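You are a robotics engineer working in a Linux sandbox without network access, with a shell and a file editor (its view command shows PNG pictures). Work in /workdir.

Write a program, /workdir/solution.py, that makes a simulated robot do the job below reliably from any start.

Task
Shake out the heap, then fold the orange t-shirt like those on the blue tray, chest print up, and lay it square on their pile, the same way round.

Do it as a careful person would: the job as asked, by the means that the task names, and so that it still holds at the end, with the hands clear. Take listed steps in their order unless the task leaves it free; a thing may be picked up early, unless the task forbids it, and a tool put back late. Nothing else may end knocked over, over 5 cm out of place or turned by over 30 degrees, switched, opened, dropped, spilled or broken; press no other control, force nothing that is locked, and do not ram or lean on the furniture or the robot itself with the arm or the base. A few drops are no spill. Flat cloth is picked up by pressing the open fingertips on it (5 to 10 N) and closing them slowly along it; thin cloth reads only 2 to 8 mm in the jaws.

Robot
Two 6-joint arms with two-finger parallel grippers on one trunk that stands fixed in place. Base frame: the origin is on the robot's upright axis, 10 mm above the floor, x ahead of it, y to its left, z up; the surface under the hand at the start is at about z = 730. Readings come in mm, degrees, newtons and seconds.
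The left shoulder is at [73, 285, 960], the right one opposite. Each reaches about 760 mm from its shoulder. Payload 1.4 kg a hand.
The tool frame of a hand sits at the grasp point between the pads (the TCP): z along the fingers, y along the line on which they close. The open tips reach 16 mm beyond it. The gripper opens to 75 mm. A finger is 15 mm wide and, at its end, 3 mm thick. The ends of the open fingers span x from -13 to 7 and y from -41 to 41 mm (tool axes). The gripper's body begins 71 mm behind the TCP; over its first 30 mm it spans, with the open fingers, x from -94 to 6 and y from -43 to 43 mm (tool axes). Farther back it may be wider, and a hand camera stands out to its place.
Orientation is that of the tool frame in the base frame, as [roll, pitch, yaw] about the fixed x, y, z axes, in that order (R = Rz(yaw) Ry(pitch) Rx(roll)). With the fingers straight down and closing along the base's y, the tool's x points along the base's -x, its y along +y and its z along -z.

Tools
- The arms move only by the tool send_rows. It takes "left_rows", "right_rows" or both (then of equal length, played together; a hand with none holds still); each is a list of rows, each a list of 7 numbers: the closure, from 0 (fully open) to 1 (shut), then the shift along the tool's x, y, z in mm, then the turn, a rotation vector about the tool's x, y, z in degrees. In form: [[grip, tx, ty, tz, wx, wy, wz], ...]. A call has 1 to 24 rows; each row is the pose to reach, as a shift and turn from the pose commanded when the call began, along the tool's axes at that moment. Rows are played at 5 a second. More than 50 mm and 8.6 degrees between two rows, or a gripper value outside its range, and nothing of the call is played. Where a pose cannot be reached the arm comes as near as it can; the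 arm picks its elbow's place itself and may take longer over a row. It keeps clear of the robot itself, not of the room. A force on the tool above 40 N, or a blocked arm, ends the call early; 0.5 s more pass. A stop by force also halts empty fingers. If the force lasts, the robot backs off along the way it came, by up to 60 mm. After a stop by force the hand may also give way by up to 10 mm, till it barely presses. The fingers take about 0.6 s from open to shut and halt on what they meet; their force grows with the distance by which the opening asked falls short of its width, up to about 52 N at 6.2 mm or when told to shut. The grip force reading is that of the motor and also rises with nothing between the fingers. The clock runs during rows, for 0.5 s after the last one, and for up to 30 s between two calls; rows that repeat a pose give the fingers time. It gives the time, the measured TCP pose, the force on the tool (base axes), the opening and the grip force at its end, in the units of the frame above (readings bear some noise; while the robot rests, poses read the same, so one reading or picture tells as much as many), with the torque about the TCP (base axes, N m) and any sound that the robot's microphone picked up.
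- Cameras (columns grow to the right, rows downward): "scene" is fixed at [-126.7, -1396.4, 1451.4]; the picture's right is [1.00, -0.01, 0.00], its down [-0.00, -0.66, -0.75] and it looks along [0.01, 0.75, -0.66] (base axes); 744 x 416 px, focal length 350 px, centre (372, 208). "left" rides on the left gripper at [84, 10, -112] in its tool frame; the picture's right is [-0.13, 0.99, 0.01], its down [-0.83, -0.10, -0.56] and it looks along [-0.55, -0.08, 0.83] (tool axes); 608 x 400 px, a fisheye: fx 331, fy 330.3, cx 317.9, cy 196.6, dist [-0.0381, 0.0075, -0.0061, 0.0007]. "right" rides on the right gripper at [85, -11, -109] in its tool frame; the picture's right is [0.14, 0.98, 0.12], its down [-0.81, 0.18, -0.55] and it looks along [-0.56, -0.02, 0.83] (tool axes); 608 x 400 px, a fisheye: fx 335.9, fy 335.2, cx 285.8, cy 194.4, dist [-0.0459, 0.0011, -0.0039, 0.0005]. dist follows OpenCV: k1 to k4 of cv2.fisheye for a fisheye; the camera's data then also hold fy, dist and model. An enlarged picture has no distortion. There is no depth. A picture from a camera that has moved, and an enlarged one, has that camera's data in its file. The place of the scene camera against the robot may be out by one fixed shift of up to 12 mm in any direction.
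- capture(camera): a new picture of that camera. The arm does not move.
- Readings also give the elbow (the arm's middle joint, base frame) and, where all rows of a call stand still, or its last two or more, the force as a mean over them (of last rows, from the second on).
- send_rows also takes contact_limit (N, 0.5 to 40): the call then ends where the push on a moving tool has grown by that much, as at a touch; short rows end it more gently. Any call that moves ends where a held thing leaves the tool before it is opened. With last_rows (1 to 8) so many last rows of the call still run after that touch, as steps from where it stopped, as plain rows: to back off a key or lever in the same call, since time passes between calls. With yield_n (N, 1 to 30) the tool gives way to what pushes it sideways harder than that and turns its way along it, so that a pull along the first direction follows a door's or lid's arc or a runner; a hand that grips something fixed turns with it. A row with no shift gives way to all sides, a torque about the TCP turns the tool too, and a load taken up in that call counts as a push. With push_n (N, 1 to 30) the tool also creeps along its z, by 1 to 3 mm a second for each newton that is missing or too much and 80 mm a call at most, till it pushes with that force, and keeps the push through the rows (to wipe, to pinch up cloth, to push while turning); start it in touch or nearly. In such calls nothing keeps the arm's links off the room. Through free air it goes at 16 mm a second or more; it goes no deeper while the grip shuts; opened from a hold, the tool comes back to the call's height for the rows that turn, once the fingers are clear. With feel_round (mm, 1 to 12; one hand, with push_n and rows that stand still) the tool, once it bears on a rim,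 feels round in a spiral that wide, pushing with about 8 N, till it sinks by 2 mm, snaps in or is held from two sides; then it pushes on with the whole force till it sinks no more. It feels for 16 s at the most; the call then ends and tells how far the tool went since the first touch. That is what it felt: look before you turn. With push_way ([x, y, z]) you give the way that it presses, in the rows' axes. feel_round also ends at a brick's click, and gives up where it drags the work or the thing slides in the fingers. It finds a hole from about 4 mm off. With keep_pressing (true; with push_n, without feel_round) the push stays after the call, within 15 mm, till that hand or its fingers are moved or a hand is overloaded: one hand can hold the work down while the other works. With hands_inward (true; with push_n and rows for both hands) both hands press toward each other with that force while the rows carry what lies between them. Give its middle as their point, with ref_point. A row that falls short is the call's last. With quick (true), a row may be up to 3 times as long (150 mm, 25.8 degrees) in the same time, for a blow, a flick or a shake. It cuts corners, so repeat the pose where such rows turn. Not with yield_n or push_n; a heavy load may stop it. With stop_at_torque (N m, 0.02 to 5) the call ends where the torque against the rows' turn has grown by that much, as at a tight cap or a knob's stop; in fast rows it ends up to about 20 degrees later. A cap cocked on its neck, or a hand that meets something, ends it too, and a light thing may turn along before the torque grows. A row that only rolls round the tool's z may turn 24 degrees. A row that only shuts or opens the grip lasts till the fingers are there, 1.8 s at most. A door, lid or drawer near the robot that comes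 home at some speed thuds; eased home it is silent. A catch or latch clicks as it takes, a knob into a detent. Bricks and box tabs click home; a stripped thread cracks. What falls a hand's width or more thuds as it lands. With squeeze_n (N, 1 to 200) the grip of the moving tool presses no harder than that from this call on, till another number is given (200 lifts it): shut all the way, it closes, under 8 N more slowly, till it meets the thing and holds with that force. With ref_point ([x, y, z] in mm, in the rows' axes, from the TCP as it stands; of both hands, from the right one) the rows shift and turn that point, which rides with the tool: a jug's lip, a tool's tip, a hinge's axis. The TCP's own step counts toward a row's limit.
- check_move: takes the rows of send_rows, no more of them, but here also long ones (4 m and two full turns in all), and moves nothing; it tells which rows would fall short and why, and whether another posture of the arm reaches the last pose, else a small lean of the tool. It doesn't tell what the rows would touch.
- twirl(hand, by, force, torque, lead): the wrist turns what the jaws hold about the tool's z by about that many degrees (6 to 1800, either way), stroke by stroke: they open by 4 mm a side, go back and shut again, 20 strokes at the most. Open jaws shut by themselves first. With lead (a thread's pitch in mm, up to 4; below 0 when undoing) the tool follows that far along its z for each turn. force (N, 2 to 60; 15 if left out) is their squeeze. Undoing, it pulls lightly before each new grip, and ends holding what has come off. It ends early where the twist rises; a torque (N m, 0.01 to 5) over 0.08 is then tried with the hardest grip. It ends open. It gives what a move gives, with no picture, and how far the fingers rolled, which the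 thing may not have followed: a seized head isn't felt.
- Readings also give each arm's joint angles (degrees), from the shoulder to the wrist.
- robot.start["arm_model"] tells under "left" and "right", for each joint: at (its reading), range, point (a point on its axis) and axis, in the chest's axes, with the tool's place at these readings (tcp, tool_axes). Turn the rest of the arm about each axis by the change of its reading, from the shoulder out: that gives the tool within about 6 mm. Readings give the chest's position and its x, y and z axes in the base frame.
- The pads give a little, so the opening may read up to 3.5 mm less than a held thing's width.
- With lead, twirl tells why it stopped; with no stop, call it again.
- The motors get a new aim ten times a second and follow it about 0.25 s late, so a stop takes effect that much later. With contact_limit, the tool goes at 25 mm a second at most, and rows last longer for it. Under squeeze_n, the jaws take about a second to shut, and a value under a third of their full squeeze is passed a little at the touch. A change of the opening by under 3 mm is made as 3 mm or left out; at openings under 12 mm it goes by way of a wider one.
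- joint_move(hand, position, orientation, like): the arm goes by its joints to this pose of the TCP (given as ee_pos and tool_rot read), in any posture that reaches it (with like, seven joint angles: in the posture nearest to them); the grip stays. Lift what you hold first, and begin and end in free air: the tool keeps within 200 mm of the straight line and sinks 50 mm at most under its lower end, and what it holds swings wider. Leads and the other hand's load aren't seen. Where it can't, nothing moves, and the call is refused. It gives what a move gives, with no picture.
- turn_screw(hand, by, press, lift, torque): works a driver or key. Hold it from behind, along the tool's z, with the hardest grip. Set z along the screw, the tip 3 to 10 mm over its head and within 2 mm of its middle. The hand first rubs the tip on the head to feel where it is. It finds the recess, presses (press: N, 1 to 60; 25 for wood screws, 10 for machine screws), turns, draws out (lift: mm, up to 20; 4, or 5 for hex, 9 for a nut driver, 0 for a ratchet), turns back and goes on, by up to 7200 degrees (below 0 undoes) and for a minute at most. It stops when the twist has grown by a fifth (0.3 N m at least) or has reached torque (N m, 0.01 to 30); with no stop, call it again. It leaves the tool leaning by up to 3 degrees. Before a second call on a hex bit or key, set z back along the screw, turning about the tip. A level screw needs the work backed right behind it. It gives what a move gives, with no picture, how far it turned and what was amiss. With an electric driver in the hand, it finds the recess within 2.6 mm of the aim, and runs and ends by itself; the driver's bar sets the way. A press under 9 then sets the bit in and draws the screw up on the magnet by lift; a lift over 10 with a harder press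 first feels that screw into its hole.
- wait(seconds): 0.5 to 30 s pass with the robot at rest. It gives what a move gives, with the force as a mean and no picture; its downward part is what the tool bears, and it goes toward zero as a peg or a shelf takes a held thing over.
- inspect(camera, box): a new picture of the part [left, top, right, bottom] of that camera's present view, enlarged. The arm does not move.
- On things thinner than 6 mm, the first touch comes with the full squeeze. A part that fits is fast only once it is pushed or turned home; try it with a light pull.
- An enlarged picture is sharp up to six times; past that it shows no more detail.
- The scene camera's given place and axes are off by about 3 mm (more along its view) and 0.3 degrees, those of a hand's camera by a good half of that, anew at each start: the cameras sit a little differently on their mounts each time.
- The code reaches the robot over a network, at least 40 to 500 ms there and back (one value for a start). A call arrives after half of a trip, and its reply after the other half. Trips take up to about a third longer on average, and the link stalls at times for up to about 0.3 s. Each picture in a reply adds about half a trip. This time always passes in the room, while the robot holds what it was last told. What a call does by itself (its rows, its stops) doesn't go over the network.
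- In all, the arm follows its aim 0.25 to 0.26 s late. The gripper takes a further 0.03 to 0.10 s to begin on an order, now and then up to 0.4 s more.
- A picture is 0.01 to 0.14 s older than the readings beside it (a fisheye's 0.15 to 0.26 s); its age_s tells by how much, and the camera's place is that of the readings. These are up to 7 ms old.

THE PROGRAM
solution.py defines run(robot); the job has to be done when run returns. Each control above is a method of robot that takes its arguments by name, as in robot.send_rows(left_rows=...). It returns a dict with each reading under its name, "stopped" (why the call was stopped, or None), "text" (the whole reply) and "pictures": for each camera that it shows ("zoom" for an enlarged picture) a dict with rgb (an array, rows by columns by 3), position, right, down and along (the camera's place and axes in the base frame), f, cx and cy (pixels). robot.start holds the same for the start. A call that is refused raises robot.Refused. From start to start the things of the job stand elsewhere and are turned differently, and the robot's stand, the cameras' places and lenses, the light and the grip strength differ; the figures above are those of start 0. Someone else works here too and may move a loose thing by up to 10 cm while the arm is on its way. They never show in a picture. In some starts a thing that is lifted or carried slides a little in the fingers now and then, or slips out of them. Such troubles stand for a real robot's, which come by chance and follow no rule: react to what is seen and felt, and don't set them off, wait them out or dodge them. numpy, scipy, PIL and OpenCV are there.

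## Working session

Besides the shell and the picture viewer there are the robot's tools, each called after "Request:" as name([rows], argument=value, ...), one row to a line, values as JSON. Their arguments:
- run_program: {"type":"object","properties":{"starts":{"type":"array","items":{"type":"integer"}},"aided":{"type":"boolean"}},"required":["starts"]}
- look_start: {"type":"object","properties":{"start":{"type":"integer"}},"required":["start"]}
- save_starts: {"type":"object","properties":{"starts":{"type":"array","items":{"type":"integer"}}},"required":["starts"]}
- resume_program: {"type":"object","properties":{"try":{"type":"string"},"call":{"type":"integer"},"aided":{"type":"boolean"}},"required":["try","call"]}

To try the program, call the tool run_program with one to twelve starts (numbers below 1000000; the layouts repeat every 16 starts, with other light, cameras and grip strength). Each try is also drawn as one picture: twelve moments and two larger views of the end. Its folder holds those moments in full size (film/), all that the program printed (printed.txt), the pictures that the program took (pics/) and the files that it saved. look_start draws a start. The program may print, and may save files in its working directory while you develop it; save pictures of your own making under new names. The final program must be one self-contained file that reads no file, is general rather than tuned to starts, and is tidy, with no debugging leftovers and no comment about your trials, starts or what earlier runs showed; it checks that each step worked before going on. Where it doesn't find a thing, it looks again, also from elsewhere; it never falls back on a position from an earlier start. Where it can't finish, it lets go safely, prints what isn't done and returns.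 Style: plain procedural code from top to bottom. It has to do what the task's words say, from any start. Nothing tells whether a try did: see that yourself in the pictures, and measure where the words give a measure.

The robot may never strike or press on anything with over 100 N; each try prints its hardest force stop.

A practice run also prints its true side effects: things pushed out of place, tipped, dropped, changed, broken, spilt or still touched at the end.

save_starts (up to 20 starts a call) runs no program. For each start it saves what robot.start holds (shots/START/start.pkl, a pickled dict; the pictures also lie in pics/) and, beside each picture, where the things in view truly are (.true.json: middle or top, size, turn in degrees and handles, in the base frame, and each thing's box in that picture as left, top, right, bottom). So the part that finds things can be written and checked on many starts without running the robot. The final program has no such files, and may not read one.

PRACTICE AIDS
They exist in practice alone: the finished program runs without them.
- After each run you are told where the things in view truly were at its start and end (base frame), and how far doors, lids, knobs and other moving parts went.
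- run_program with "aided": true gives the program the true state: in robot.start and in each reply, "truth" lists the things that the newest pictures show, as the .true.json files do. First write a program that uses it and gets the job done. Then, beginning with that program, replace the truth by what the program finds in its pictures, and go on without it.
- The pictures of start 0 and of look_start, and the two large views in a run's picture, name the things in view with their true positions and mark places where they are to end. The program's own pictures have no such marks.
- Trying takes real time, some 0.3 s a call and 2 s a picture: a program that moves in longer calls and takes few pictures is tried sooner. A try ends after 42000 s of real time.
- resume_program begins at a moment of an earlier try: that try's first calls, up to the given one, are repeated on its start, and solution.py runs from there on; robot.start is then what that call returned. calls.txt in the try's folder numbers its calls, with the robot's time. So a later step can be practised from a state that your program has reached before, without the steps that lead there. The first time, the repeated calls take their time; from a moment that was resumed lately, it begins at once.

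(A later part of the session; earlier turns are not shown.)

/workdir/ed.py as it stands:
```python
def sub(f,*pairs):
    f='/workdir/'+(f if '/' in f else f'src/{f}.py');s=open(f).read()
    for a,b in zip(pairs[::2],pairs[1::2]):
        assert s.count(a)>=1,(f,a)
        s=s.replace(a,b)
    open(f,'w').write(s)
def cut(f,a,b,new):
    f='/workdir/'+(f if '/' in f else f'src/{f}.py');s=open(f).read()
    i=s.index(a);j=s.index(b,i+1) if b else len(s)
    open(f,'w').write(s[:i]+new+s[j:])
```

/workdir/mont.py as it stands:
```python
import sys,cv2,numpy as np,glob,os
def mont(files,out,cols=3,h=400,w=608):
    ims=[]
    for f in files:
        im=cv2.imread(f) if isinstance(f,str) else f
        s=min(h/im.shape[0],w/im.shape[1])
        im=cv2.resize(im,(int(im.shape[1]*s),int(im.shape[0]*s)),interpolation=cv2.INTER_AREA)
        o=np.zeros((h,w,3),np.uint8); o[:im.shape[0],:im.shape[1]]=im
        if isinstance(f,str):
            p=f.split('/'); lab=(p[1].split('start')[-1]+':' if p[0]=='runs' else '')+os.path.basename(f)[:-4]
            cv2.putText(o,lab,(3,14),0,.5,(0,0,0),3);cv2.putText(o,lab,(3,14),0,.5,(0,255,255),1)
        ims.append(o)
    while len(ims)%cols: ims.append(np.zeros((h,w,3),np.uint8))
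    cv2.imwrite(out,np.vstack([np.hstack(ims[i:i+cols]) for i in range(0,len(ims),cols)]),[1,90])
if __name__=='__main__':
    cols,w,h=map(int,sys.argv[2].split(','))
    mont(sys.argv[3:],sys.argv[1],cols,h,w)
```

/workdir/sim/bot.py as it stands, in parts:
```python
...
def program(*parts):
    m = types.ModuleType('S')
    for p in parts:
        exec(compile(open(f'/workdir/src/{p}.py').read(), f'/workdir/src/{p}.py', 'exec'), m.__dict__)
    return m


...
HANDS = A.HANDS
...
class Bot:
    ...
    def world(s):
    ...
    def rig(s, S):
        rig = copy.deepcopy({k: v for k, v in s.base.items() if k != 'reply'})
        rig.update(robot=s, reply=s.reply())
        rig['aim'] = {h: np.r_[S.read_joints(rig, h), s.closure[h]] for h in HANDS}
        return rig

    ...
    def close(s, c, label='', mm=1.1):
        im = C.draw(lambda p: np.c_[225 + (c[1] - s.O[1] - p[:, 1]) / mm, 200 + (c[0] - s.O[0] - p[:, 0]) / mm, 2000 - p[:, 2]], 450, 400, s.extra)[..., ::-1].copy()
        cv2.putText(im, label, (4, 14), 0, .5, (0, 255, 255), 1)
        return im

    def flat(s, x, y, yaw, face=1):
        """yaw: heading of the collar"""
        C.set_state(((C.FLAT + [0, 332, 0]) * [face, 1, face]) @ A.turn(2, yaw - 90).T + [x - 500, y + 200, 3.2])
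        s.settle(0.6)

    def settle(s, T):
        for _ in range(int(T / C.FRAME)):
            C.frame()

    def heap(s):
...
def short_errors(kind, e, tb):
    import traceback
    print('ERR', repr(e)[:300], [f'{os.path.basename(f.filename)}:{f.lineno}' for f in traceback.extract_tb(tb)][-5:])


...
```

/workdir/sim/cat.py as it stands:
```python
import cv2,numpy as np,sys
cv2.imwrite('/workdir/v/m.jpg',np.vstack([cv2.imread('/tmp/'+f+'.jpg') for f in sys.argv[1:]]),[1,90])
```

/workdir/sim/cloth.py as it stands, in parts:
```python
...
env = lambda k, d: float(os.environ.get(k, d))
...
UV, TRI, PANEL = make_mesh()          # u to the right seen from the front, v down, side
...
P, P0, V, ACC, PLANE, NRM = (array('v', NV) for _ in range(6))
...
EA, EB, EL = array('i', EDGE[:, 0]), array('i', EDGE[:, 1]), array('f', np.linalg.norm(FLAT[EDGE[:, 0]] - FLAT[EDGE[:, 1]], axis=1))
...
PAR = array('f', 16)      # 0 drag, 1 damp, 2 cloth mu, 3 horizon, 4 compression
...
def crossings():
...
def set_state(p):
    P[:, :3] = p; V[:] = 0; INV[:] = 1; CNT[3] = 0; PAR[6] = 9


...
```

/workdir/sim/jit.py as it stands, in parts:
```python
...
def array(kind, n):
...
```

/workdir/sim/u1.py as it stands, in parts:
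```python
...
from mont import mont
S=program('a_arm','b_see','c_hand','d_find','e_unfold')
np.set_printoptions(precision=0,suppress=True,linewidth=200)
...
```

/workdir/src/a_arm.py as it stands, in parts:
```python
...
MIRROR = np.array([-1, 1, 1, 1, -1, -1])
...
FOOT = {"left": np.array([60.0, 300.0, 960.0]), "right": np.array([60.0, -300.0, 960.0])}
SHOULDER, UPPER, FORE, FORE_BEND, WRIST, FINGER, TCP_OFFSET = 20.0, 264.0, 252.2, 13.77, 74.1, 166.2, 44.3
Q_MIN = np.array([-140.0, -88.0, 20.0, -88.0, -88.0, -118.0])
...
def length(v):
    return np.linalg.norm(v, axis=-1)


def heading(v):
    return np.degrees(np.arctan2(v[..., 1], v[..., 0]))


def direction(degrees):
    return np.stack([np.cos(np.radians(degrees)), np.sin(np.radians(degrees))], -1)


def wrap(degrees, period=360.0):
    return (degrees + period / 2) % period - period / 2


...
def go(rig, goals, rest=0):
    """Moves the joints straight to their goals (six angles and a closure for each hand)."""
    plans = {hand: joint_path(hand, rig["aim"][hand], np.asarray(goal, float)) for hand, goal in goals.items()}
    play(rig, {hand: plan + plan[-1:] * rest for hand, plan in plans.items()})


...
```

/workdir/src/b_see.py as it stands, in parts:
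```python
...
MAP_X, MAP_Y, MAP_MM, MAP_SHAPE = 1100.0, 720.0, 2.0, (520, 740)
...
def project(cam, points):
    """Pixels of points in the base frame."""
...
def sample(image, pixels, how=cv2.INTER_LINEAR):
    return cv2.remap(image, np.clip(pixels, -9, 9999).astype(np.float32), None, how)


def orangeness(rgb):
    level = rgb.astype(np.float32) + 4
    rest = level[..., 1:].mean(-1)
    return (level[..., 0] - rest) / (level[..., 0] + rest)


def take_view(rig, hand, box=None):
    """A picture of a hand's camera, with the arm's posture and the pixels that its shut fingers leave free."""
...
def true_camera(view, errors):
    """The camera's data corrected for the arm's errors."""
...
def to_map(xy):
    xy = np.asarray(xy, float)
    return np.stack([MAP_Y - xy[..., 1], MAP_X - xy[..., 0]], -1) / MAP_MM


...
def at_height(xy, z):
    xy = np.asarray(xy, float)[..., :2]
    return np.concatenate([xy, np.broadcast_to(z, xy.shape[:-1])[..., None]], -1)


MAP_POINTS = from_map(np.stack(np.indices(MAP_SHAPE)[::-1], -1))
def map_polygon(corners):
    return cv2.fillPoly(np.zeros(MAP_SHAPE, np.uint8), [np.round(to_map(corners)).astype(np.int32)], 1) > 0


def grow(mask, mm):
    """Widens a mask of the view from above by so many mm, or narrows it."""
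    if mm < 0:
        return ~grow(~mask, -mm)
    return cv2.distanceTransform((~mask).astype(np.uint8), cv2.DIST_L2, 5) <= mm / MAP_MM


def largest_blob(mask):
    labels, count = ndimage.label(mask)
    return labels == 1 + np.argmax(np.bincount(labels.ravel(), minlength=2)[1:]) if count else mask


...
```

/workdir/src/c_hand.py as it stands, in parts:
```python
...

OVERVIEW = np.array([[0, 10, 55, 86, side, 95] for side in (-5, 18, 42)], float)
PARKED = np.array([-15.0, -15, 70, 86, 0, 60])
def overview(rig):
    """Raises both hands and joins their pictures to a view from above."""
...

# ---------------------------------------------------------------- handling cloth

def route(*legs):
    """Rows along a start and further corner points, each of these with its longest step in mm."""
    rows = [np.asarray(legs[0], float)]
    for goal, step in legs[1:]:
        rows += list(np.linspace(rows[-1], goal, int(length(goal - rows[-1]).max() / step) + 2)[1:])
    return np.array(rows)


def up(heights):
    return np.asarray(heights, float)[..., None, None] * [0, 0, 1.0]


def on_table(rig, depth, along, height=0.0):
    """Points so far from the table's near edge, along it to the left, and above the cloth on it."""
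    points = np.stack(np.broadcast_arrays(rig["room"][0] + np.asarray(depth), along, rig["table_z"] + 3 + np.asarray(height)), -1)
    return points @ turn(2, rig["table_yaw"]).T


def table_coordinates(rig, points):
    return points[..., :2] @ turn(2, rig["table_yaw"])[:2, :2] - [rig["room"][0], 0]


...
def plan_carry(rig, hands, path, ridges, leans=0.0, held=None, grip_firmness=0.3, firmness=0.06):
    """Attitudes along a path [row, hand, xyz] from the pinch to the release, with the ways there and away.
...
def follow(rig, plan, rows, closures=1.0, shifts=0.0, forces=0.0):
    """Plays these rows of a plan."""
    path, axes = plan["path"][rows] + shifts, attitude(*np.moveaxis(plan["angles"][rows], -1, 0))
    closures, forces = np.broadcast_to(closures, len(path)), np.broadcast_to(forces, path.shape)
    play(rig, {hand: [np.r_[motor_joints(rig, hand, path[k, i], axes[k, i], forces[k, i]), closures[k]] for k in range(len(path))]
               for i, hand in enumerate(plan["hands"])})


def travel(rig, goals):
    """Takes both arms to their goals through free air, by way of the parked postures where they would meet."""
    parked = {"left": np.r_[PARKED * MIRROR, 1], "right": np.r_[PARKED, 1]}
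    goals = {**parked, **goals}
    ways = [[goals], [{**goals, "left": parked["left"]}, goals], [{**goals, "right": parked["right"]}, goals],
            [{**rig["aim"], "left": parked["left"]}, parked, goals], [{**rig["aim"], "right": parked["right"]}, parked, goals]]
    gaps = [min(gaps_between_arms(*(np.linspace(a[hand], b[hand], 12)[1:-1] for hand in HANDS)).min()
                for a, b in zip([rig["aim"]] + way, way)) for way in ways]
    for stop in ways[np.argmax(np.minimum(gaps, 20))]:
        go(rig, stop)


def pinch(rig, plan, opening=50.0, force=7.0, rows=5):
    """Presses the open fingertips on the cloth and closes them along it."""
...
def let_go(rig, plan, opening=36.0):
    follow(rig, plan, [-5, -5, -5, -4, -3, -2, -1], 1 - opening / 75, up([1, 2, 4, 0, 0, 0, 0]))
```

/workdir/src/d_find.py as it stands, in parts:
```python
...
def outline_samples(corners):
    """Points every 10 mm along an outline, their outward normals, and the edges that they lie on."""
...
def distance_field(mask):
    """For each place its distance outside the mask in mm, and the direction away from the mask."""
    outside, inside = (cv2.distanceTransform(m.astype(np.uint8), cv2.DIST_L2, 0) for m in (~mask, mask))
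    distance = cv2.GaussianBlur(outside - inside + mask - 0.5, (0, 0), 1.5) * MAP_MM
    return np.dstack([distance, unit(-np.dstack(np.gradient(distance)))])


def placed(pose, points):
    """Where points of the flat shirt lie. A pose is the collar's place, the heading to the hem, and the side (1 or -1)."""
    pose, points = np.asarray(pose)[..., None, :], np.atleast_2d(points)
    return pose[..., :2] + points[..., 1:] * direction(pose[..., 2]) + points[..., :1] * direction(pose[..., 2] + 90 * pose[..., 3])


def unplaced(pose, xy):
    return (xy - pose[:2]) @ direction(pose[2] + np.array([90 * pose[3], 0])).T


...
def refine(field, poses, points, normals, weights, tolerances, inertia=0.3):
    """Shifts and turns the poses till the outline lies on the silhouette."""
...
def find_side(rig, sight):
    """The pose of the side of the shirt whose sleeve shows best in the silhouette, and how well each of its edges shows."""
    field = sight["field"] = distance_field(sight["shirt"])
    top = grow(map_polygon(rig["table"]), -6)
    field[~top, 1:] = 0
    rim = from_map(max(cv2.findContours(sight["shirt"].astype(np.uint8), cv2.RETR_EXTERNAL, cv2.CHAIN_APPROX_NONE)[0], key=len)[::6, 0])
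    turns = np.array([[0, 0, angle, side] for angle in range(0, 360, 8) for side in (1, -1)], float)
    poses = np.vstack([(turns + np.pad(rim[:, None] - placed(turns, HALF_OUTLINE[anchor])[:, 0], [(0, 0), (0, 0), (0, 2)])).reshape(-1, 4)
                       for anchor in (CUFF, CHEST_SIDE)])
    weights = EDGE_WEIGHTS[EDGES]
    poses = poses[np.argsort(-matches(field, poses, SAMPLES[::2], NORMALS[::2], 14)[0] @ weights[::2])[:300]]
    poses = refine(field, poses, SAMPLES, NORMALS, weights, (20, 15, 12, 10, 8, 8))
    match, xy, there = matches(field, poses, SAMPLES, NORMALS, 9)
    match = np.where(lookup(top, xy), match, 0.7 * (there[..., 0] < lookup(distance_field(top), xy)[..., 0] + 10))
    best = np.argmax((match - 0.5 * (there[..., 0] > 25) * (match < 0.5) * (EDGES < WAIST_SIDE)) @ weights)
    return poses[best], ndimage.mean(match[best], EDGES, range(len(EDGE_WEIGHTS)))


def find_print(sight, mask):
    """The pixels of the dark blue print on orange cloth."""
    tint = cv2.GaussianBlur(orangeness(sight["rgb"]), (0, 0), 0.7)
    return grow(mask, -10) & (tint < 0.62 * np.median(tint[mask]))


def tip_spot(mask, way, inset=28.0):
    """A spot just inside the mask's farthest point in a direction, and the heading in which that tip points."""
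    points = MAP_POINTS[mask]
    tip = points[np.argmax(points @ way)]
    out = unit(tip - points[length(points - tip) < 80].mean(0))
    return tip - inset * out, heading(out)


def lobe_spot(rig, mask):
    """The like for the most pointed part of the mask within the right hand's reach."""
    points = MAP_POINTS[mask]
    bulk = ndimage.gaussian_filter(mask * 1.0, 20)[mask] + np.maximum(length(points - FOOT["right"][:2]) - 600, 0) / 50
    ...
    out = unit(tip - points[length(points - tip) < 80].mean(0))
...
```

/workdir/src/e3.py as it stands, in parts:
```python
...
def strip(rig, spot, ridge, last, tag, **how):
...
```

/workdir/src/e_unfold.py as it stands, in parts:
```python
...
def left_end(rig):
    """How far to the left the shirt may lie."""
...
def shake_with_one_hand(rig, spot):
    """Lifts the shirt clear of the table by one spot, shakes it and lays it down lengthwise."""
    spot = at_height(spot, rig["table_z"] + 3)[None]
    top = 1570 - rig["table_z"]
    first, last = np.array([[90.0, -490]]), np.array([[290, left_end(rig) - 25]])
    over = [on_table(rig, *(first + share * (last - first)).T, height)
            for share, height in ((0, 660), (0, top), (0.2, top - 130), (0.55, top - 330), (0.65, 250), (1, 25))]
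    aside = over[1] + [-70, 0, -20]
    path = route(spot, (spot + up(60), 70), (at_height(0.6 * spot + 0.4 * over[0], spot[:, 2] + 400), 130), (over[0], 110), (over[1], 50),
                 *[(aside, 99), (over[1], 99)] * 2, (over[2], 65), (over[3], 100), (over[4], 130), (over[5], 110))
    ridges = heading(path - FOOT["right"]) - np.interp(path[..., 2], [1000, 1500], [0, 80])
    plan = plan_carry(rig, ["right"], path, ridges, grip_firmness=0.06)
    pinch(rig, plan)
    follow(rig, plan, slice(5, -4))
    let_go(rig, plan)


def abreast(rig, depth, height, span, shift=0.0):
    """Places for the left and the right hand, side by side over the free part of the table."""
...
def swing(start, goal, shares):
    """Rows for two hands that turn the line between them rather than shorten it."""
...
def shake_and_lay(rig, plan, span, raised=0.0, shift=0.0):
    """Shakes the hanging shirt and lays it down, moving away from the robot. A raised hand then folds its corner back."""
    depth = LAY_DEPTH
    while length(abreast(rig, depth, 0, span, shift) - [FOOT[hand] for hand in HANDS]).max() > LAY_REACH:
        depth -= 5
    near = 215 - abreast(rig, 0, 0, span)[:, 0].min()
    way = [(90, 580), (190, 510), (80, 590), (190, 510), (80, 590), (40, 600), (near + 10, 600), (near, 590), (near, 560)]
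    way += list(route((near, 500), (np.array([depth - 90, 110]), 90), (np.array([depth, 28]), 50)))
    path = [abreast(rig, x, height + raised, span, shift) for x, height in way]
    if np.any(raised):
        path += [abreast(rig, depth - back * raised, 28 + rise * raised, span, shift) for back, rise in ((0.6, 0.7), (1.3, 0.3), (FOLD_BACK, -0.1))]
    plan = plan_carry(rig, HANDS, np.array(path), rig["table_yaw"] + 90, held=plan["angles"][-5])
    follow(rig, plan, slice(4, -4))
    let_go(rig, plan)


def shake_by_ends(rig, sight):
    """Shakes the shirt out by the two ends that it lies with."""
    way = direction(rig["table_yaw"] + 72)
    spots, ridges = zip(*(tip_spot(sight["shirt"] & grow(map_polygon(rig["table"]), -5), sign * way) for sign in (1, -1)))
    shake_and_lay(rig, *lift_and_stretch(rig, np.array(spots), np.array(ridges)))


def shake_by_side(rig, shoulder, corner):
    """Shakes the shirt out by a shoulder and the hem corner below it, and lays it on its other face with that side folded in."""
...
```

View /workdir/v/m.jpg

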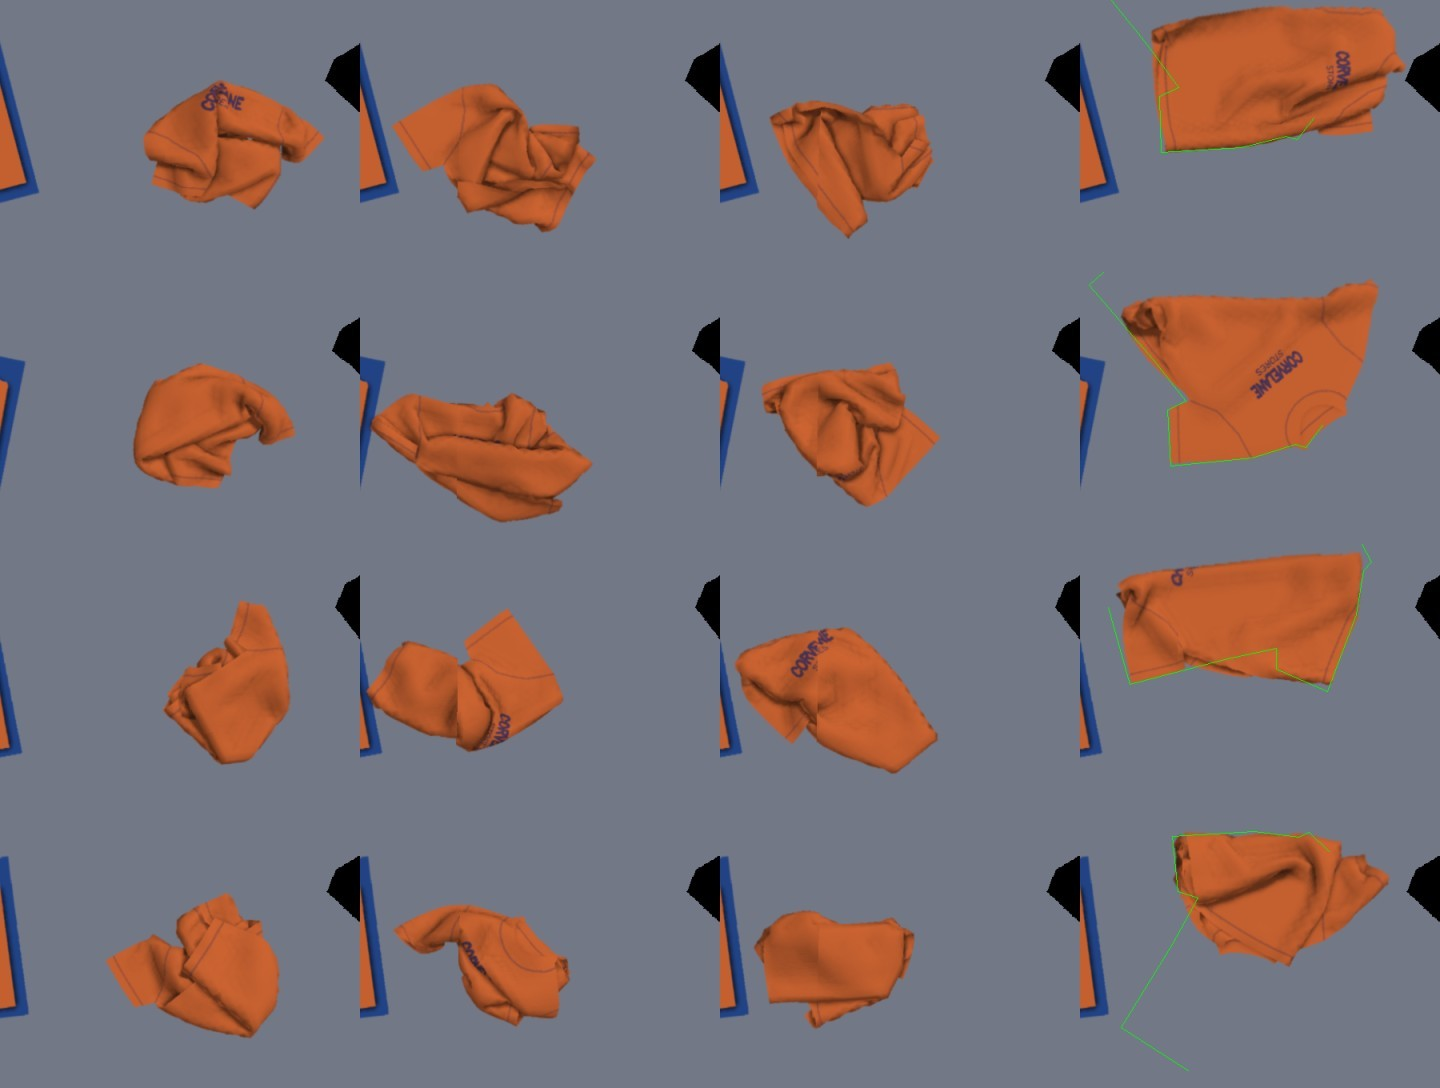

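```bash
cd /workdir; python3 - <<'E'
from ed import *
cut('e_unfold','    first, last = np.array','    ridges = heading(path','''    first, last = np.array([[55.0, -560]]), np.array([[390, left_end(rig) - 20]])
    high, low, touching, down = (on_table(rig, *(first + share * (last - first)).T, height)
                                 for share, height in ((0, top), (0, top - 125), (0.2, 590), (1, 25)))
    path = route(spot, (spot + up(60), 70), (at_height(0.6 * spot + 0.4 * high, spot[:, 2] + 330), 120), (low - up(150), 110), (high, 70),
                 (low, 130), (high, 130), (low, 130), (touching, 60), (down, 100))
''')
E
cat > sim/u2.py <<'E'
import time,sys
from bot import *
from mont import mont
S=program('a_arm','b_see','c_hand','d_find','e_unfold')
np.set_printoptions(precision=0,suppress=True,linewidth=200)
ims=[];os.makedirs('data',exist_ok=True)
for seed in map(int,sys.argv[2:]):
  try:
    b=Bot(seed);b.heap();rig=b.rig(S);out=[]
    def look(show=1):
        s=S.overview(rig)
        if show:ims.append(s['rgb'][130:470,270:690,::-1].copy())
        out.append((C.crossings(),[v[:,:2].mean(0) for v in b.last_uv.values()]));b.last_uv={};C.PAR[6]=9;return s
    s=look(0);S.shake_with_one_hand(rig,S.lobe_spot(rig,s['shirt']))
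    s=look();S.shake_with_one_hand(rig,S.tip_spot(s['shirt'],S.direction(rig['table_yaw']-117))[0])
    s=look();S.shake_by_ends(rig,s)
    s=look();pose,shows=S.find_side(rig,s);print(seed,str(out[1:]).replace('array',''),shows*100,flush=True)
    np.save(f'data/ends{seed}.npy',C.P[:,:3])
    cv2.polylines(ims[-1],[(S.to_map(S.placed(pose,S.HALF_OUTLINE))-[270,130]).astype(np.int32)],False,(0,255,0))
  except Exception as e:
    print(seed,repr(e)[:100])
    while len(ims)%3:ims.append(np.zeros((9,9,3),np.uint8))
mont(ims,sys.argv[1],6,204,252)
E
sed -i 's/rig\["table_yaw"\] + 72/rig["table_yaw"] + 63/' src/e_unfold.py
cd sim; export OMP_NUM_THREADS=1; rm /tmp/?.jpg; (time python3 u2.py /tmp/a.jpg 0 1 2 3 > /tmp/a.log) 2>&1 | grep real & python3 u2.py /tmp/b.jpg 4 5 6 7 > /tmp/b.log; wait; cat /tmp/a.log /tmp/b.log; python3 cat.py a b
```

```text
real	1m36.919s
0 [(0, [([313., 204.])]), (40, [([-287.,  165.])]), (57, [([-279.,  174.]), ([162., 637.])])] [84. 97. 98. 99. 98. 82. 68.  1. 14.]
1 [(0, [([-329.,  200.])]), (103, [([182., 603.])]), (104, [([149., 633.]), ([-308.,  205.])])] [58. 94. 98. 98. 98. 98. 53.  0.  0.]
right hand out of reach row 3 [606. 124. 695.] [35. 99. 13. 17.  4. 36.]
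2 Trouble('a move ended early (it fell short)')
3 [(0, [([-317.,  203.])]), (9, [([315., 192.])]), (9, [([304., 184.]), ([-153.,  652.])])] [76. 99. 97. 97. 99. 75. 98. 86. 35.]
4 [(2, [([-323.,  208.])]), (9, [([168., 646.])]), (11, [([127., 665.]), ([-273.,  170.])])] [ 81.  96.  98. 100.  98.  95.  67.   2.   0.]
5 [(0, [([ 42., 640.])]), (21, [([-97.,  44.])]), (21, [([-96.,  62.]), ([162., 646.])])] [20. 99. 92. 80. 77. 28. 37.  0.  0.]
6 [(0, [([220., 294.])]), (9, [([-315.,  200.])]), (14, [([-289.,  171.]), ([165., 640.])])] [ 94. 100.  99. 100.  99.  85.  99.  63.   0.]
7 [(5, [([313., 187.])]), (12, [([-313.,  187.])]), (13, [([-319.,  210.]), ([167., 643.])])] [92. 68. 99. 69. 84. 82. 99. 91. 14.]
```

View /workdir/v/m.jpg

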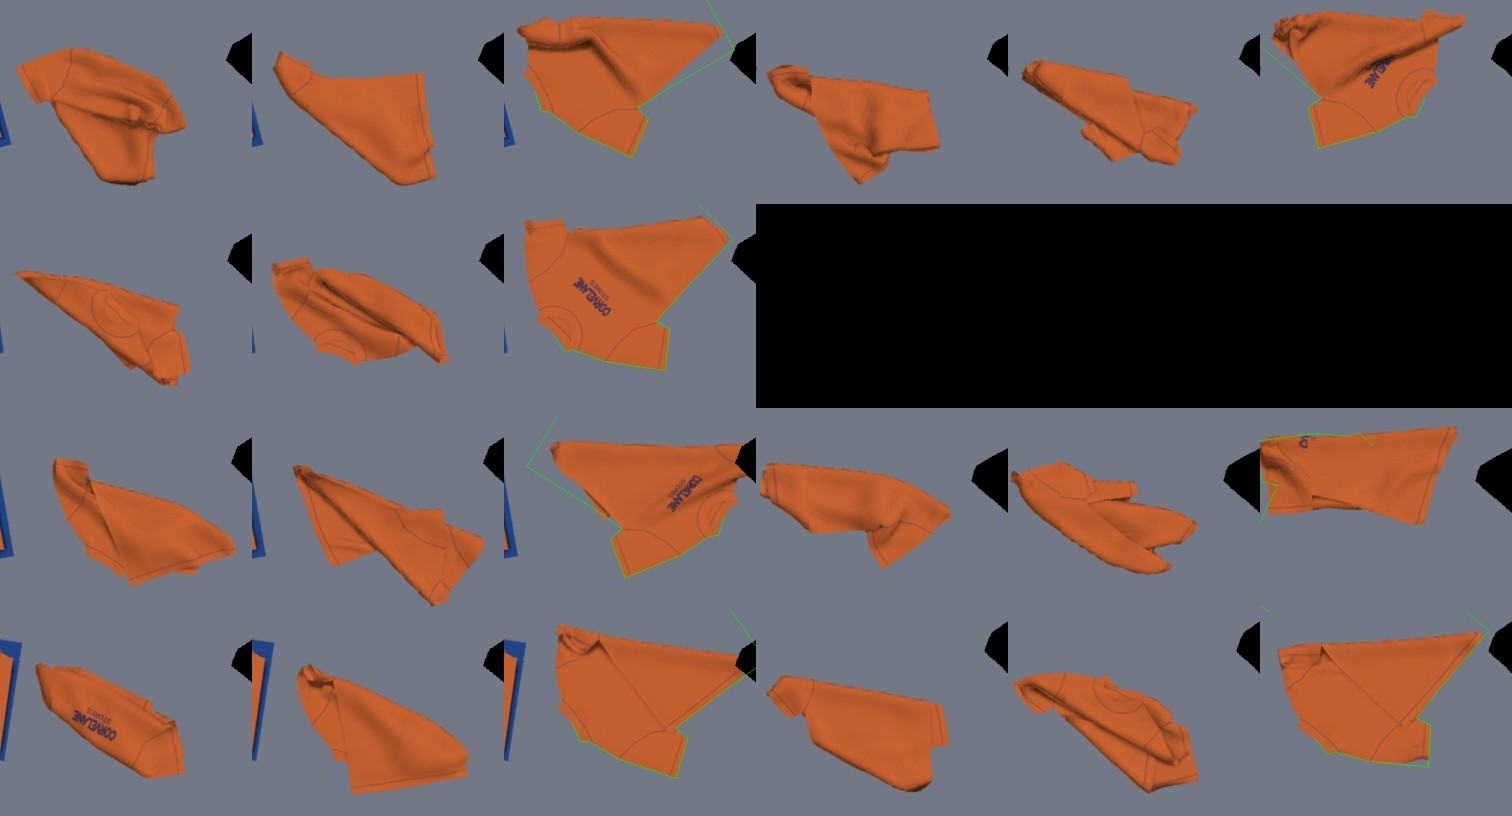

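```bash
cd /workdir; python3 - <<'E'
from ed import *
cut('c_hand','OVERVIEW = ','# ---------------------------------------------------------------- handling','''OVERVIEW = np.array([[0, 10, 55, 86, side, 95] for side in (-20, 12, 42)], float)
PARKED = np.array([-15.0, -15, 70, 86, 0, 60])


def from_above(rig, views, height):
    """The views joined at this height over the table, and where they all show orange cloth."""
    points = at_height(MAP_POINTS, rig["table_z"] + height)
    rgb, best = np.zeros(MAP_SHAPE + (3,), np.uint8), np.zeros(MAP_SHAPE)
    bare = np.zeros(MAP_SHAPE, bool)
    for view in views:
        cam = true_camera(view, rig["errors"][view["hand"]])
        pixels = project(cam, points)
        free = sample(view["free"], pixels, cv2.INTER_NEAREST) > 0
        picture = sample(cam["rgb"], pixels)
        worth = free * (cam["position"][2] - points[..., 2]) / length(points - cam["position"])
        rgb[worth > best] = picture[worth > best]
        best = np.maximum(best, worth)
        bare |= free & ~grow((orangeness(cv2.blur(picture, (2, 2))) > 0.2) | ~free, 8)
    return rgb, ndimage.binary_fill_holes(orangeness(rgb) > 0.2) & ndimage.binary_fill_holes(~bare & (best > 0))


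def look_at_table(rig):
    """Raises both hands and finds the tray and the loose shirt in their pictures."""
    views = []
    for q in OVERVIEW:
        travel(rig, {"left": np.r_[q * MIRROR, 1], "right": np.r_[q, 1]}, rest=1)
        views += [take_view(rig, hand) for hand in HANDS]
    return read_table(rig, views)


''')
sub('c_hand','def travel(rig, goals):','def travel(rig, goals, rest=0):','        go(rig, stop)','        go(rig, stop, rest)')
sub('d_find','def find_print(','''def locate_tray(rig, views):
    """Brings the tray's corners up to date."""
    rgb = from_above(rig, views, rig["room"][12])[0]
    blueness = np.log(cv2.blur(rgb, (2, 2)) + 6.0) @ [-0.6, -0.4, 1.0]
    region = grow(map_polygon(rig["tray"]), 150) & map_polygon(rig["table"]) & rgb.any(-1) & (orangeness(rgb) < 0.1)
    blue = region & (blueness > np.percentile(blueness[region], [45, 96]).mean()) & grow(orangeness(rgb) > 0.2, 90)
    blue = ndimage.binary_opening(blue, iterations=2)
    hull = cv2.convexHull(MAP_POINTS[blue & largest_blob(grow(blue, 40))].astype(np.float32))[:, 0]
    middle, sides, angle = cv2.minAreaRect(hull)
    corners = np.array([[-1, -1], [1, -1], [1, 1], [-1, 1], [-1, -1]]) * rig["room"][10:12] / 2
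    points, normals, _ = outline_samples(corners)
    pose = [*middle, wrap(angle + (0 if sides[0] > sides[1] else 90), 180), 1]
    pose = refine(distance_field(map_polygon(hull)), pose, points, normals, np.ones(len(points)), (20, 10, 6, 4, 4))
    rig["tray"] = placed(pose, corners[:4])


def read_table(rig, views):
    locate_tray(rig, views)
    rgb, cloth = from_above(rig, views, 5.0)
    shirt = largest_blob(grow(grow(cloth & ~grow(map_polygon(rig["tray"]), -8) & grow(map_polygon(rig["table"]), 15), -4), 4))
    return {"views": views, "rgb": rgb, "shirt": shirt, "field": distance_field(shirt)}


def measure(mask, way):
    """The pose of a folded shirt whose collar points against the heading way, its length, and its two sides every 10 mm."""
    points = MAP_POINTS[mask]
    pose = np.r_[points.mean(0), way, 1]
    for _ in range(4):
        across, down = unplaced(pose, points).T
        top, bottom = np.percentile(down, [0.1, 99.5])
        stations = np.arange(top + 65, max(bottom - 25, top + 120), 10)
        slices = np.digitize(down, stations)
        sides = np.array([extreme(across, slices, range(1, len(stations))) for extreme in (ndimage.minimum, ndimage.maximum)])
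        slope, middle = np.polyfit(stations[1:] - 5 - top, sides.mean(0), 1)
        pose = np.r_[placed(pose, [middle, top])[0], pose[2] + np.degrees(slope), 1]
    return {"pose": pose, "length": bottom - top, "sides": sides, "width": np.median(sides[1] - sides[0])}


def find_pile(rig, views, heights=(14.0, 40.0)):
    low, high = (from_above(rig, views, height)[1] for height in heights)
    mask = largest_blob(grow(grow(low & high & map_polygon(rig["tray"]), -4), 4))
    way = heading(rig["tray"][0] - rig["tray"][3])
    down = MAP_POINTS[mask] @ direction(way)
    return measure(mask, way if (down < down.min() + 25).sum() < (down > down.max() - 25).sum() else way + 180)


def spot_on_shirt(sight, pose, point):
    """Where a point of the flat shirt lies, going by the outline round it."""
    weights = np.exp(-(length(SAMPLES - point) / 130) ** 2)
    return placed(refine(sight["field"], pose, SAMPLES, NORMALS, weights, (14, 10, 8), inertia=1.0), point)[0]


def hem_corner(rig, sight, pose):
    mask = sight["shirt"] & (unplaced(pose, MAP_POINTS)[..., 0] > -120) & grow(map_polygon(rig["table"]), -4)
    return tip_spot(mask, direction(pose[2] + 35 * pose[3]), 26)[0]


def find_print(''','''    field = sight["field"] = distance_field(sight["shirt"])''','''    field = sight["field"].copy()''')
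sub('e_unfold','''    plan = plan_carry(rig, HANDS, np.array(path), rig["table_yaw"] + 90''','''    else:
        excess = np.maximum(length((path[-1] - FEET)[:, :2]) - 605, 0)
        path.append(abreast(rig, depth - excess, 25, span, shift))
    plan = plan_carry(rig, HANDS, np.array(path), rig["table_yaw"] + 90''','[FOOT[hand] for hand in HANDS]','FEET')
sub('a_arm','SHOULDER, UPPER, FORE,','FEET = np.array([FOOT[hand] for hand in HANDS])\nSHOULDER, UPPER, FORE,')
E
cat > src/f_fold.py <<'E'


# ---------------------------------------------------------------- folding

SHOULDER_GRIP = np.array([142.0, 72.0])
SLEEVE_GRIP = np.array([322.0, 196.0])
SIDE_FOLD = (136.0, 126.0)


def carry(rig, path, ridges, leans=0.0, **how):
    """Pinches the cloth with both hands at the path's first row and lets go at its last."""
    plan = plan_carry(rig, HANDS, path, ridges, leans)
    pinch(rig, plan, **how)
    follow(rig, plan, slice(5, -4))
    let_go(rig, plan)


def fold_near_side(rig, sight, pose):
    """Turns the near sleeve and hem corner over onto the shirt's back."""
    candidates = np.array([spot_on_shirt(sight, pose, SLEEVE_GRIP - shift * np.array([0.8, 0.6])) for shift in range(0, 90, 8)])
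    sleeve = candidates[np.argmax(np.minimum(table_coordinates(rig, candidates)[:, 0], 26))]
    grips = unplaced(pose, np.array([sleeve, hem_corner(rig, sight, pose)]))
    lines = np.interp(grips[:, 1], [60, 665], SIDE_FOLD)
    radii = grips[:, 0] - lines
    path = [at_height(placed(pose, grips), rig["table_z"] + 3)]
    for out, rise in ((0.93, 0.2), (0.75, 0.5), (0.45, 0.8), (0.1, 0.97), (-0.2, 0.92), (-0.5, 0.72), (-0.75, 0.45), (-0.92, 0.2), (-1, 0.03)):
        xy = placed(pose, np.c_[lines + out * radii, grips[:, 1] + [0, 5]])
        path.append(at_height(xy, rig["table_z"] + 22 + rise * (radii - 10)))
    order = 1 if path[0][0, 1] > path[0][1, 1] else -1
    leans = np.linspace(0, 45, len(path))[:, None, None] * direction(pose[2] + 90 * pose[3])
    carry(rig, np.array(path)[:, ::order], pose[2], leans, opening=44)


def pull_nearer(rig, strip):
    """Draws the lengthwise folded shirt by its near side to the table's edge."""
    pose = strip["pose"]
    near = int(direction(pose[2] + 90)[0] < 0)
    across = strip["sides"][near, [2, -3]] + 22 * (1 - 2 * near)
    spots = at_height(placed(pose, np.c_[across, [90, strip["length"] - 50]]), rig["table_z"] + 4)
    spots = spots[np.argsort(-spots[:, 1])]
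    along = table_coordinates(rig, spots.mean(0))[1] + np.array([0.5, -0.5]) * (length(spots[0] - spots[1]) + 4)
    path = route(spots, (spots + up(12), 20), (on_table(rig, 28, along, 14), 55))
    carry(rig, path, pose[2], opening=44)


def fold_in_half(rig, strip):
    """Draws the left end up till the right end is within both hands' reach, and lays it on that."""
    pose, total = strip["pose"], strip["length"]
    by_collar = direction(pose[2])[1] < 0
    inset = 62 if by_collar else 24
    across = strip["sides"][:, 0 if by_collar else -1] + [24, -24]
    spots = at_height(placed(pose, np.c_[across, [inset if by_collar else total - inset] * 2]), rig["table_z"] + 4)
    spots = spots[np.argsort(spots[:, 0])]
    ahead = at_height(direction(pose[2]) * (-1 if by_collar else 1), 0)
    goal = -total / 2
    while length((spots[1 if by_collar else 0] + goal * ahead - FOOT["left"])[:2]) > 630:
        goal += 5
    free, tail = total - inset, goal - 45
    lying = free + FRICTION * 280 - np.sqrt((FRICTION * 280) ** 2 + 280 ** 2 + 2 * FRICTION * 280 * free)
    top = tail + lying + FRICTION * lying * np.arccosh(1 + 280 / (FRICTION * lying))
    radius = (free - 45) / 2
    way = list(route((0, 0), (np.array([0, 25]), 30), (np.array([0.3 * top, 150]), 65), (np.array([top, 280]), 50))) + [(top, 280)]
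    way += [((top + goal + radius) / 2, 280)]
    way += [(goal + radius * (1 - out), 28 + rise * (radius - 28)) for out, rise in ((0, 0.98), (0.2, 0.88), (0.45, 0.7), (0.68, 0.48), (0.86, 0.26), (0.97, 0.08), (1, 0))]
    path = np.array([spots + shift * ahead + up(height) for shift, height in way])
    leans = np.linspace(-20, 40, len(path))[:, None, None] * ahead[:2]
    carry(rig, path, pose[2] + 90, leans, opening=48)


FRICTION = 0.5


def collar_grips(packet, width):
    return placed(packet["pose"], [[25 - width / 2, 62], [width / 2 - 25, 62]])


def move_tray(rig, start, goal, yaws):
    """Takes the tray's rim at start with the left hand and slides it to goal."""
    z = rig["table_z"] + 3
    path = route(at_height(start, z)[None], (at_height(goal, z + 2)[None], 14))
    plan = plan_carry(rig, ["left"], path, np.linspace(*yaws, len(path))[:, None], grip_firmness=2.0, firmness=2.0)
    plan["angles"][4:, :, 1:] = plan["angles"][4, :, 1:]
    pinch(rig, plan, opening=24, force=3, rows=1)
    follow(rig, plan, slice(5, -4))
    let_go(rig, plan, 20)


def lay_on_pile(rig, packet, pile, face_up):
    """Hangs the folded shirt by its shoulders and lays it on the pile, fold first."""
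    spots = at_height(collar_grips(packet, packet["sides"][1, 0] - packet["sides"][0, 0]), rig["table_z"] + 5)[::1 if face_up else -1]
    goals = at_height(collar_grips(pile, length(spots[0] - spots[1]) + 50), rig["table_z"] + 42)
    back, ahead = (at_height(direction(thing["pose"][2]), 0) for thing in (packet, pile))
    hang = packet["length"] - 62
    path = [spots + share * hang * back + up(rise * hang) for share, rise in ((0, 0), (0.02, 0.12), (0.15, 0.38), (0.35, 0.65), (0.55, 0.9), (0.7, 1.15))]
    above = goals + (hang + 15) * ahead
    path += list(swing(path[-1], above + up(hang + 50), (1 - np.cos(np.linspace(0, np.pi, 11)[1:])) / 2))
    path += [above + up(hang + 50)] * 2
    path += [goals + share * (hang + 15) * ahead + up(30 + rise * (hang - 30))
             for share, rise in ((1, 1.08), (0.97, 0.93), (0.85, 0.78), (0.68, 0.62), (0.5, 0.46), (0.32, 0.3), (0.16, 0.16), (0.05, 0.06), (0, 0))]
    path = np.array(path)
    lines = np.unwrap(heading(path[:, 0] - path[:, 1]), period=360)[:, None]
    carry(rig, path, lines, opening=52, force=9)
E
cat > sim/g1.py <<'E'
import time,sys
from bot import *
from mont import mont
S=program('a_arm','b_see','c_hand','d_find','e_unfold','f_fold')
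np.set_printoptions(precision=0,suppress=True,linewidth=200)
for k,v in os.environ.items():
    if k.startswith('S_'):setattr(S,k[2:],eval(v))
pc=S.plan_carry
def spy(*a,**k):
    p=pc(*a,**k)
    if len(p['path'])>11:print('plan',len(p['path']),round(p['cost']),p['room'].min().round(),p['room'].argmin(),p['angles'][4].ravel(),p['angles'][-5].ravel(),np.abs(np.diff(p['angles'],axis=0)).max().round())
    return p
S.plan_carry=spy
ims=[];films=[]
for seed in map(int,sys.argv[2:]):
  try:
    b=Bot(seed,film=C.env('FILM',0));rig=b.rig(S);b.view=dict(az=-75,el=20,mm=2.4,at=(0,100,220));b.film=films
    b.flat(580,-240,90 if seed%2 else -90)
    def look(c=(500,-230),mm=1.8):
        s=S.look_at_table(rig);ims.append(b.close(c,f'{seed} {C.crossings()}',mm));C.PAR[6]=9;return s
    s=S.look_at_table(rig);pose,shows=S.find_side(rig,s)
    if S.direction(pose[2]+90*pose[3])[0]>0:pose[3]*=-1
    S.shake_by_side(rig,S.spot_on_shirt(s,pose,S.SHOULDER_GRIP),S.hem_corner(rig,s,pose))
    s=look();pose,shows=S.find_side(rig,s);print(shows*100)
    u,v=S.unplaced(pose,S.MAP_POINTS[s['shirt']]).T;print('far',np.array([u[abs(v-x)<5].min() for x in range(70,660,60)]))
    S.fold_near_side(rig,s,pose)
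    s=look();st=S.measure(s['shirt'],pose[2]);print(st['length'].round(),st['sides'][:,::6])
    S.pull_nearer(rig,st)
    s=look();st=S.measure(s['shirt'],pose[2])
    S.fold_in_half(rig,st)
    s=look((400,-50),1.2);pk=S.measure(s['shirt'],90);print(pk['length'].round(),pk['sides'][:,::6])
    b.base['room'][7:10]=[500,340,-22];b.pile_yaw=-22;b.pile[:2]=[500,340];b.world()
    s=S.look_at_table(rig);pile=S.find_pile(rig,s['views']);print(pile['pose'],pile['length'].round(),pile['width'].round())
    S.lay_on_pile(rig,pk,pile,seed%2)
    s=look(b.pile,1.2)
  except Exception as e:
    short_errors(*sys.exc_info())
    while len(ims)%5:ims.append(b.top())
mont(ims,sys.argv[1],5,285,320)
if films:mont(films,sys.argv[1][:-4]+'f.jpg',10,160,180)
E
cat > sim/two.sh <<'E'
#!/bin/bash
# two.sh script "seeds a" "seeds b"
cd /workdir/sim; export OMP_NUM_THREADS=1; rm -f /tmp/a.jpg /tmp/b.jpg
env $EA python3 $1 /tmp/a.jpg $2 > /tmp/a.log 2>&1 &
env $EB python3 $1 /tmp/b.jpg $3 > /tmp/b.log 2>&1; wait; cat /tmp/a.log /tmp/b.log; python3 cat.py a b
E
chmod +x sim/two.sh; time sim/two.sh g1.py 0 3
```

```text
plan 16 149 9.0 15 [84. -4. -0. 86. -3. -0.] [ 78.  -3. -69.  77.  -1. -61.] 12.0
plan 31 182 8.0 13 [ 83.  -3. -73.  77.   2. -68.] [ 90.  -2. -24.  90.  -4. -38.] 9.0
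[81. 44. 99. 62. 45. 93. 98. 98. 79.]
far [-156. -164. -174. -182. -198. -204. -196. -198. -195. -189.]
plan 18 36 8.0 4 [88. -6.  0. 90. -0.  0.] [ 90.  -5.  14.  92.  -2. -12.] 4.0
646.0 [[-216. -218. -219. -218. -222. -226. -209. -198. -193. -170.]
 [ 180.  235.  251.  240.  186.  190.  193.  199.  206.  213.]]
plan 13 0 17.0 0 [-98.   0.   0. -98.   0.   0.] [-98.   0.   0. -98.   0.   0.] 0.0
plan 24 262 1.0 4 [ 1. -0. -0. 21. 47.  0.] [  2.   2. -14.  -2.  21.  35.] 13.0
364.0 [[-197. -209. -244. -235. -223.]
 [ 181.  225.  250.  242.  201.]]
[654. 278. 158.   1.] 334.0 266.0
plan 35 2653 -10.0 21 [-184.  -22.   -0.  -10.   22.    0.] [-289.    8.  -27.  -69.  -34.   17.] 77.0
left hand out of reach row 5 [ 280. -228.  732.] [-76.  76.  45.  51.  17. 111.]
ERR Trouble('a move ended early (it fell short)') ['f_fold.py:102', 'f_fold.py:13', 'c_hand.py:116', 'c_hand.py:93', 'a_arm.py:210']
plan 16 146 9.0 15 [79. -3. -0. 79. -4. -0.] [ 76.  -2. -60.  80.  -4. -68.] 12.0
plan 31 199 6.0 4 [ 80.  -1. -65.  83.  -1. -74.] [ 91.  -4. -36.  89.  -2. -30.] 8.0
[87. 67. 99. 64. 45. 90. 98. 89. 85.]
far [-161. -168. -176. -184. -196. -204. -196. -196. -199. -201.]
plan 18 349 -4.0 17 [-88.   3.   0. -88.   1.  -0.] [-124.   17.   31.  -88.   10.   -4.] 10.0
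650.0 [[-179. -244. -253. -242. -187. -190. -192. -199. -207. -213.]
 [ 208.  219.  222.  225.  224.  223.  205.  195.  190.  183.]]
plan 13 0 11.0 0 [-80.   0.   0. -80.   0.   0.] [-80.   0.   0. -80.   0.   0.] 0.0
plan 29 169343 -168.0 16 [ 1.  0. -0.  3. 45.  0.] [  0. -11.  14. -34.   0.  64.] 20.0
right hand out of reach row 6 [632. 217. 878.] [ 40.  92.  14.   3.  -3. 110.]
ERR Trouble('a move ended early (it fell short)') ['g1.py:30', 'f_fold.py:67', 'f_fold.py:14', 'c_hand.py:93', 'a_arm.py:210']
real	0m30.836s
user	0m55.472s
sys	0m0.716s
```

View /workdir/v/m.jpg

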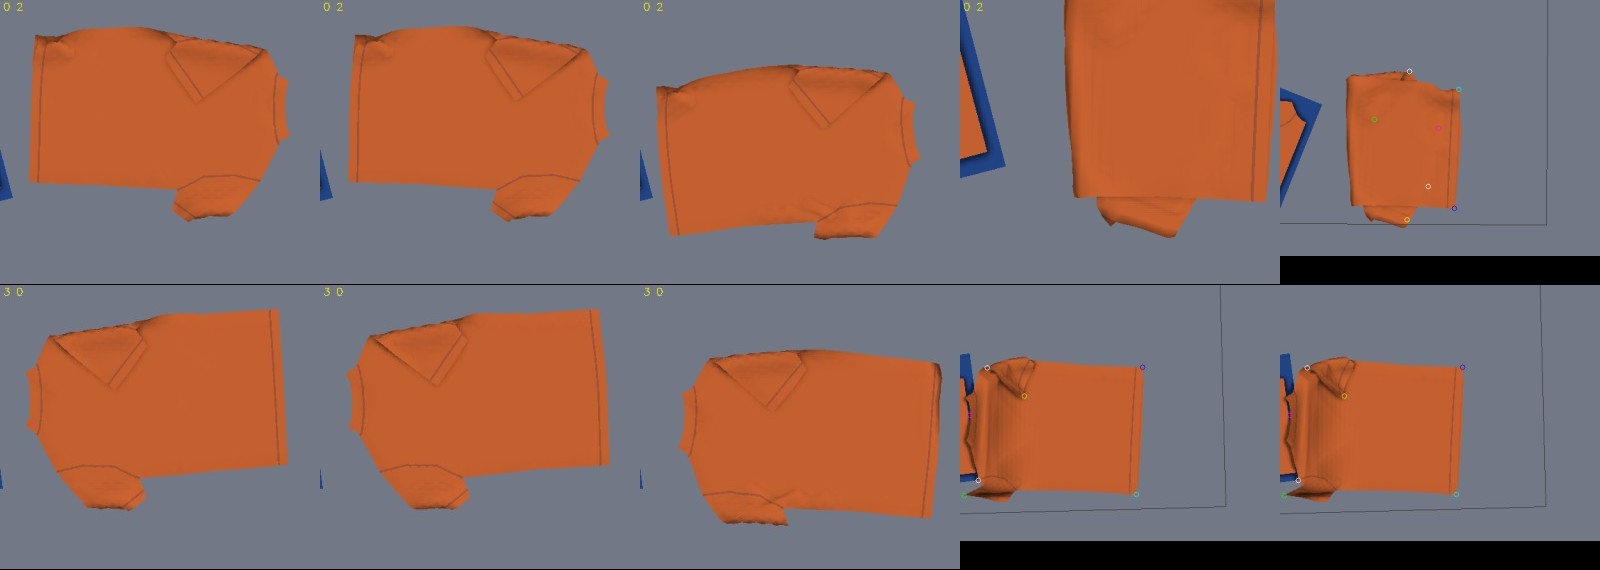

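```bash
cd /workdir/sim; cat > g2.py <<'E'
from bot import *
np.set_printoptions(precision=0,suppress=True,linewidth=200)
b=Bot(0)
for uf in (145,135,120,105):
    u,v,t=C.UV[:,0],C.UV[:,1],-C.UV[:,2]*C.THICK/2
    r=7;a=np.clip((u-uf)/r+np.pi/2,0,np.pi);s0=uf-r*np.pi/2
    x=np.minimum(u,s0)+(r-t)*np.sin(a)-np.maximum(u-s0-np.pi*r,0);z=r-(r-t)*np.cos(a)
    C.set_state(np.c_[-x,332-v,z+3.3]);b.settle(1.5)
    print(C.env('BEND',17),uf,np.array([-C.P[abs(v-y)<15,0].min() for y in (60,200,350,500,650)]),np.array([C.P[abs(v-y)<15,2].max() for y in (200,650)]))
E
export OMP_NUM_THREADS=1; (BEND=17 python3 g2.py; BEND=22 python3 g2.py) > /tmp/a.log & (BEND=13 python3 g2.py; BEND=9 python3 g2.py) >/tmp/b.log; wait; cat /tmp/a.log /tmp/b.log
```

```text
17.0 145 [149. 125. 130. 129. 147.] [41. 32.]
17.0 135 [138. 112. 120. 123. 131.] [42. 38.]
17.0 120 [116. 112. 109. 106. 105.] [27. 42.]
17.0 105 [110.  78.  81.  87. 107.] [46. 40.]
22.0 145 [145. 124. 127. 135. 145.] [45. 38.]
22.0 135 [139. 115. 121. 119. 133.] [43. 36.]
22.0 120 [117. 113. 110. 109. 113.] [29. 36.]
22.0 105 [114.  88.  83.  85. 100.] [45. 42.]
13.0 145 [147. 123. 126. 130. 144.] [43. 32.]
13.0 135 [141. 118. 111. 111. 132.] [39. 43.]
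13.0 120 [113. 111. 111. 109. 113.] [29. 34.]
13.0 105 [112.  82.  81.  82. 111.] [38. 32.]
9.0 145 [142. 125. 124. 128. 142.] [46. 34.]
9.0 135 [139. 111. 109. 111. 129.] [44. 28.]
9.0 120 [119. 111. 110. 110. 112.] [29. 30.]
9.0 105 [112.  84.  82.  84. 113.] [37. 37.]
```

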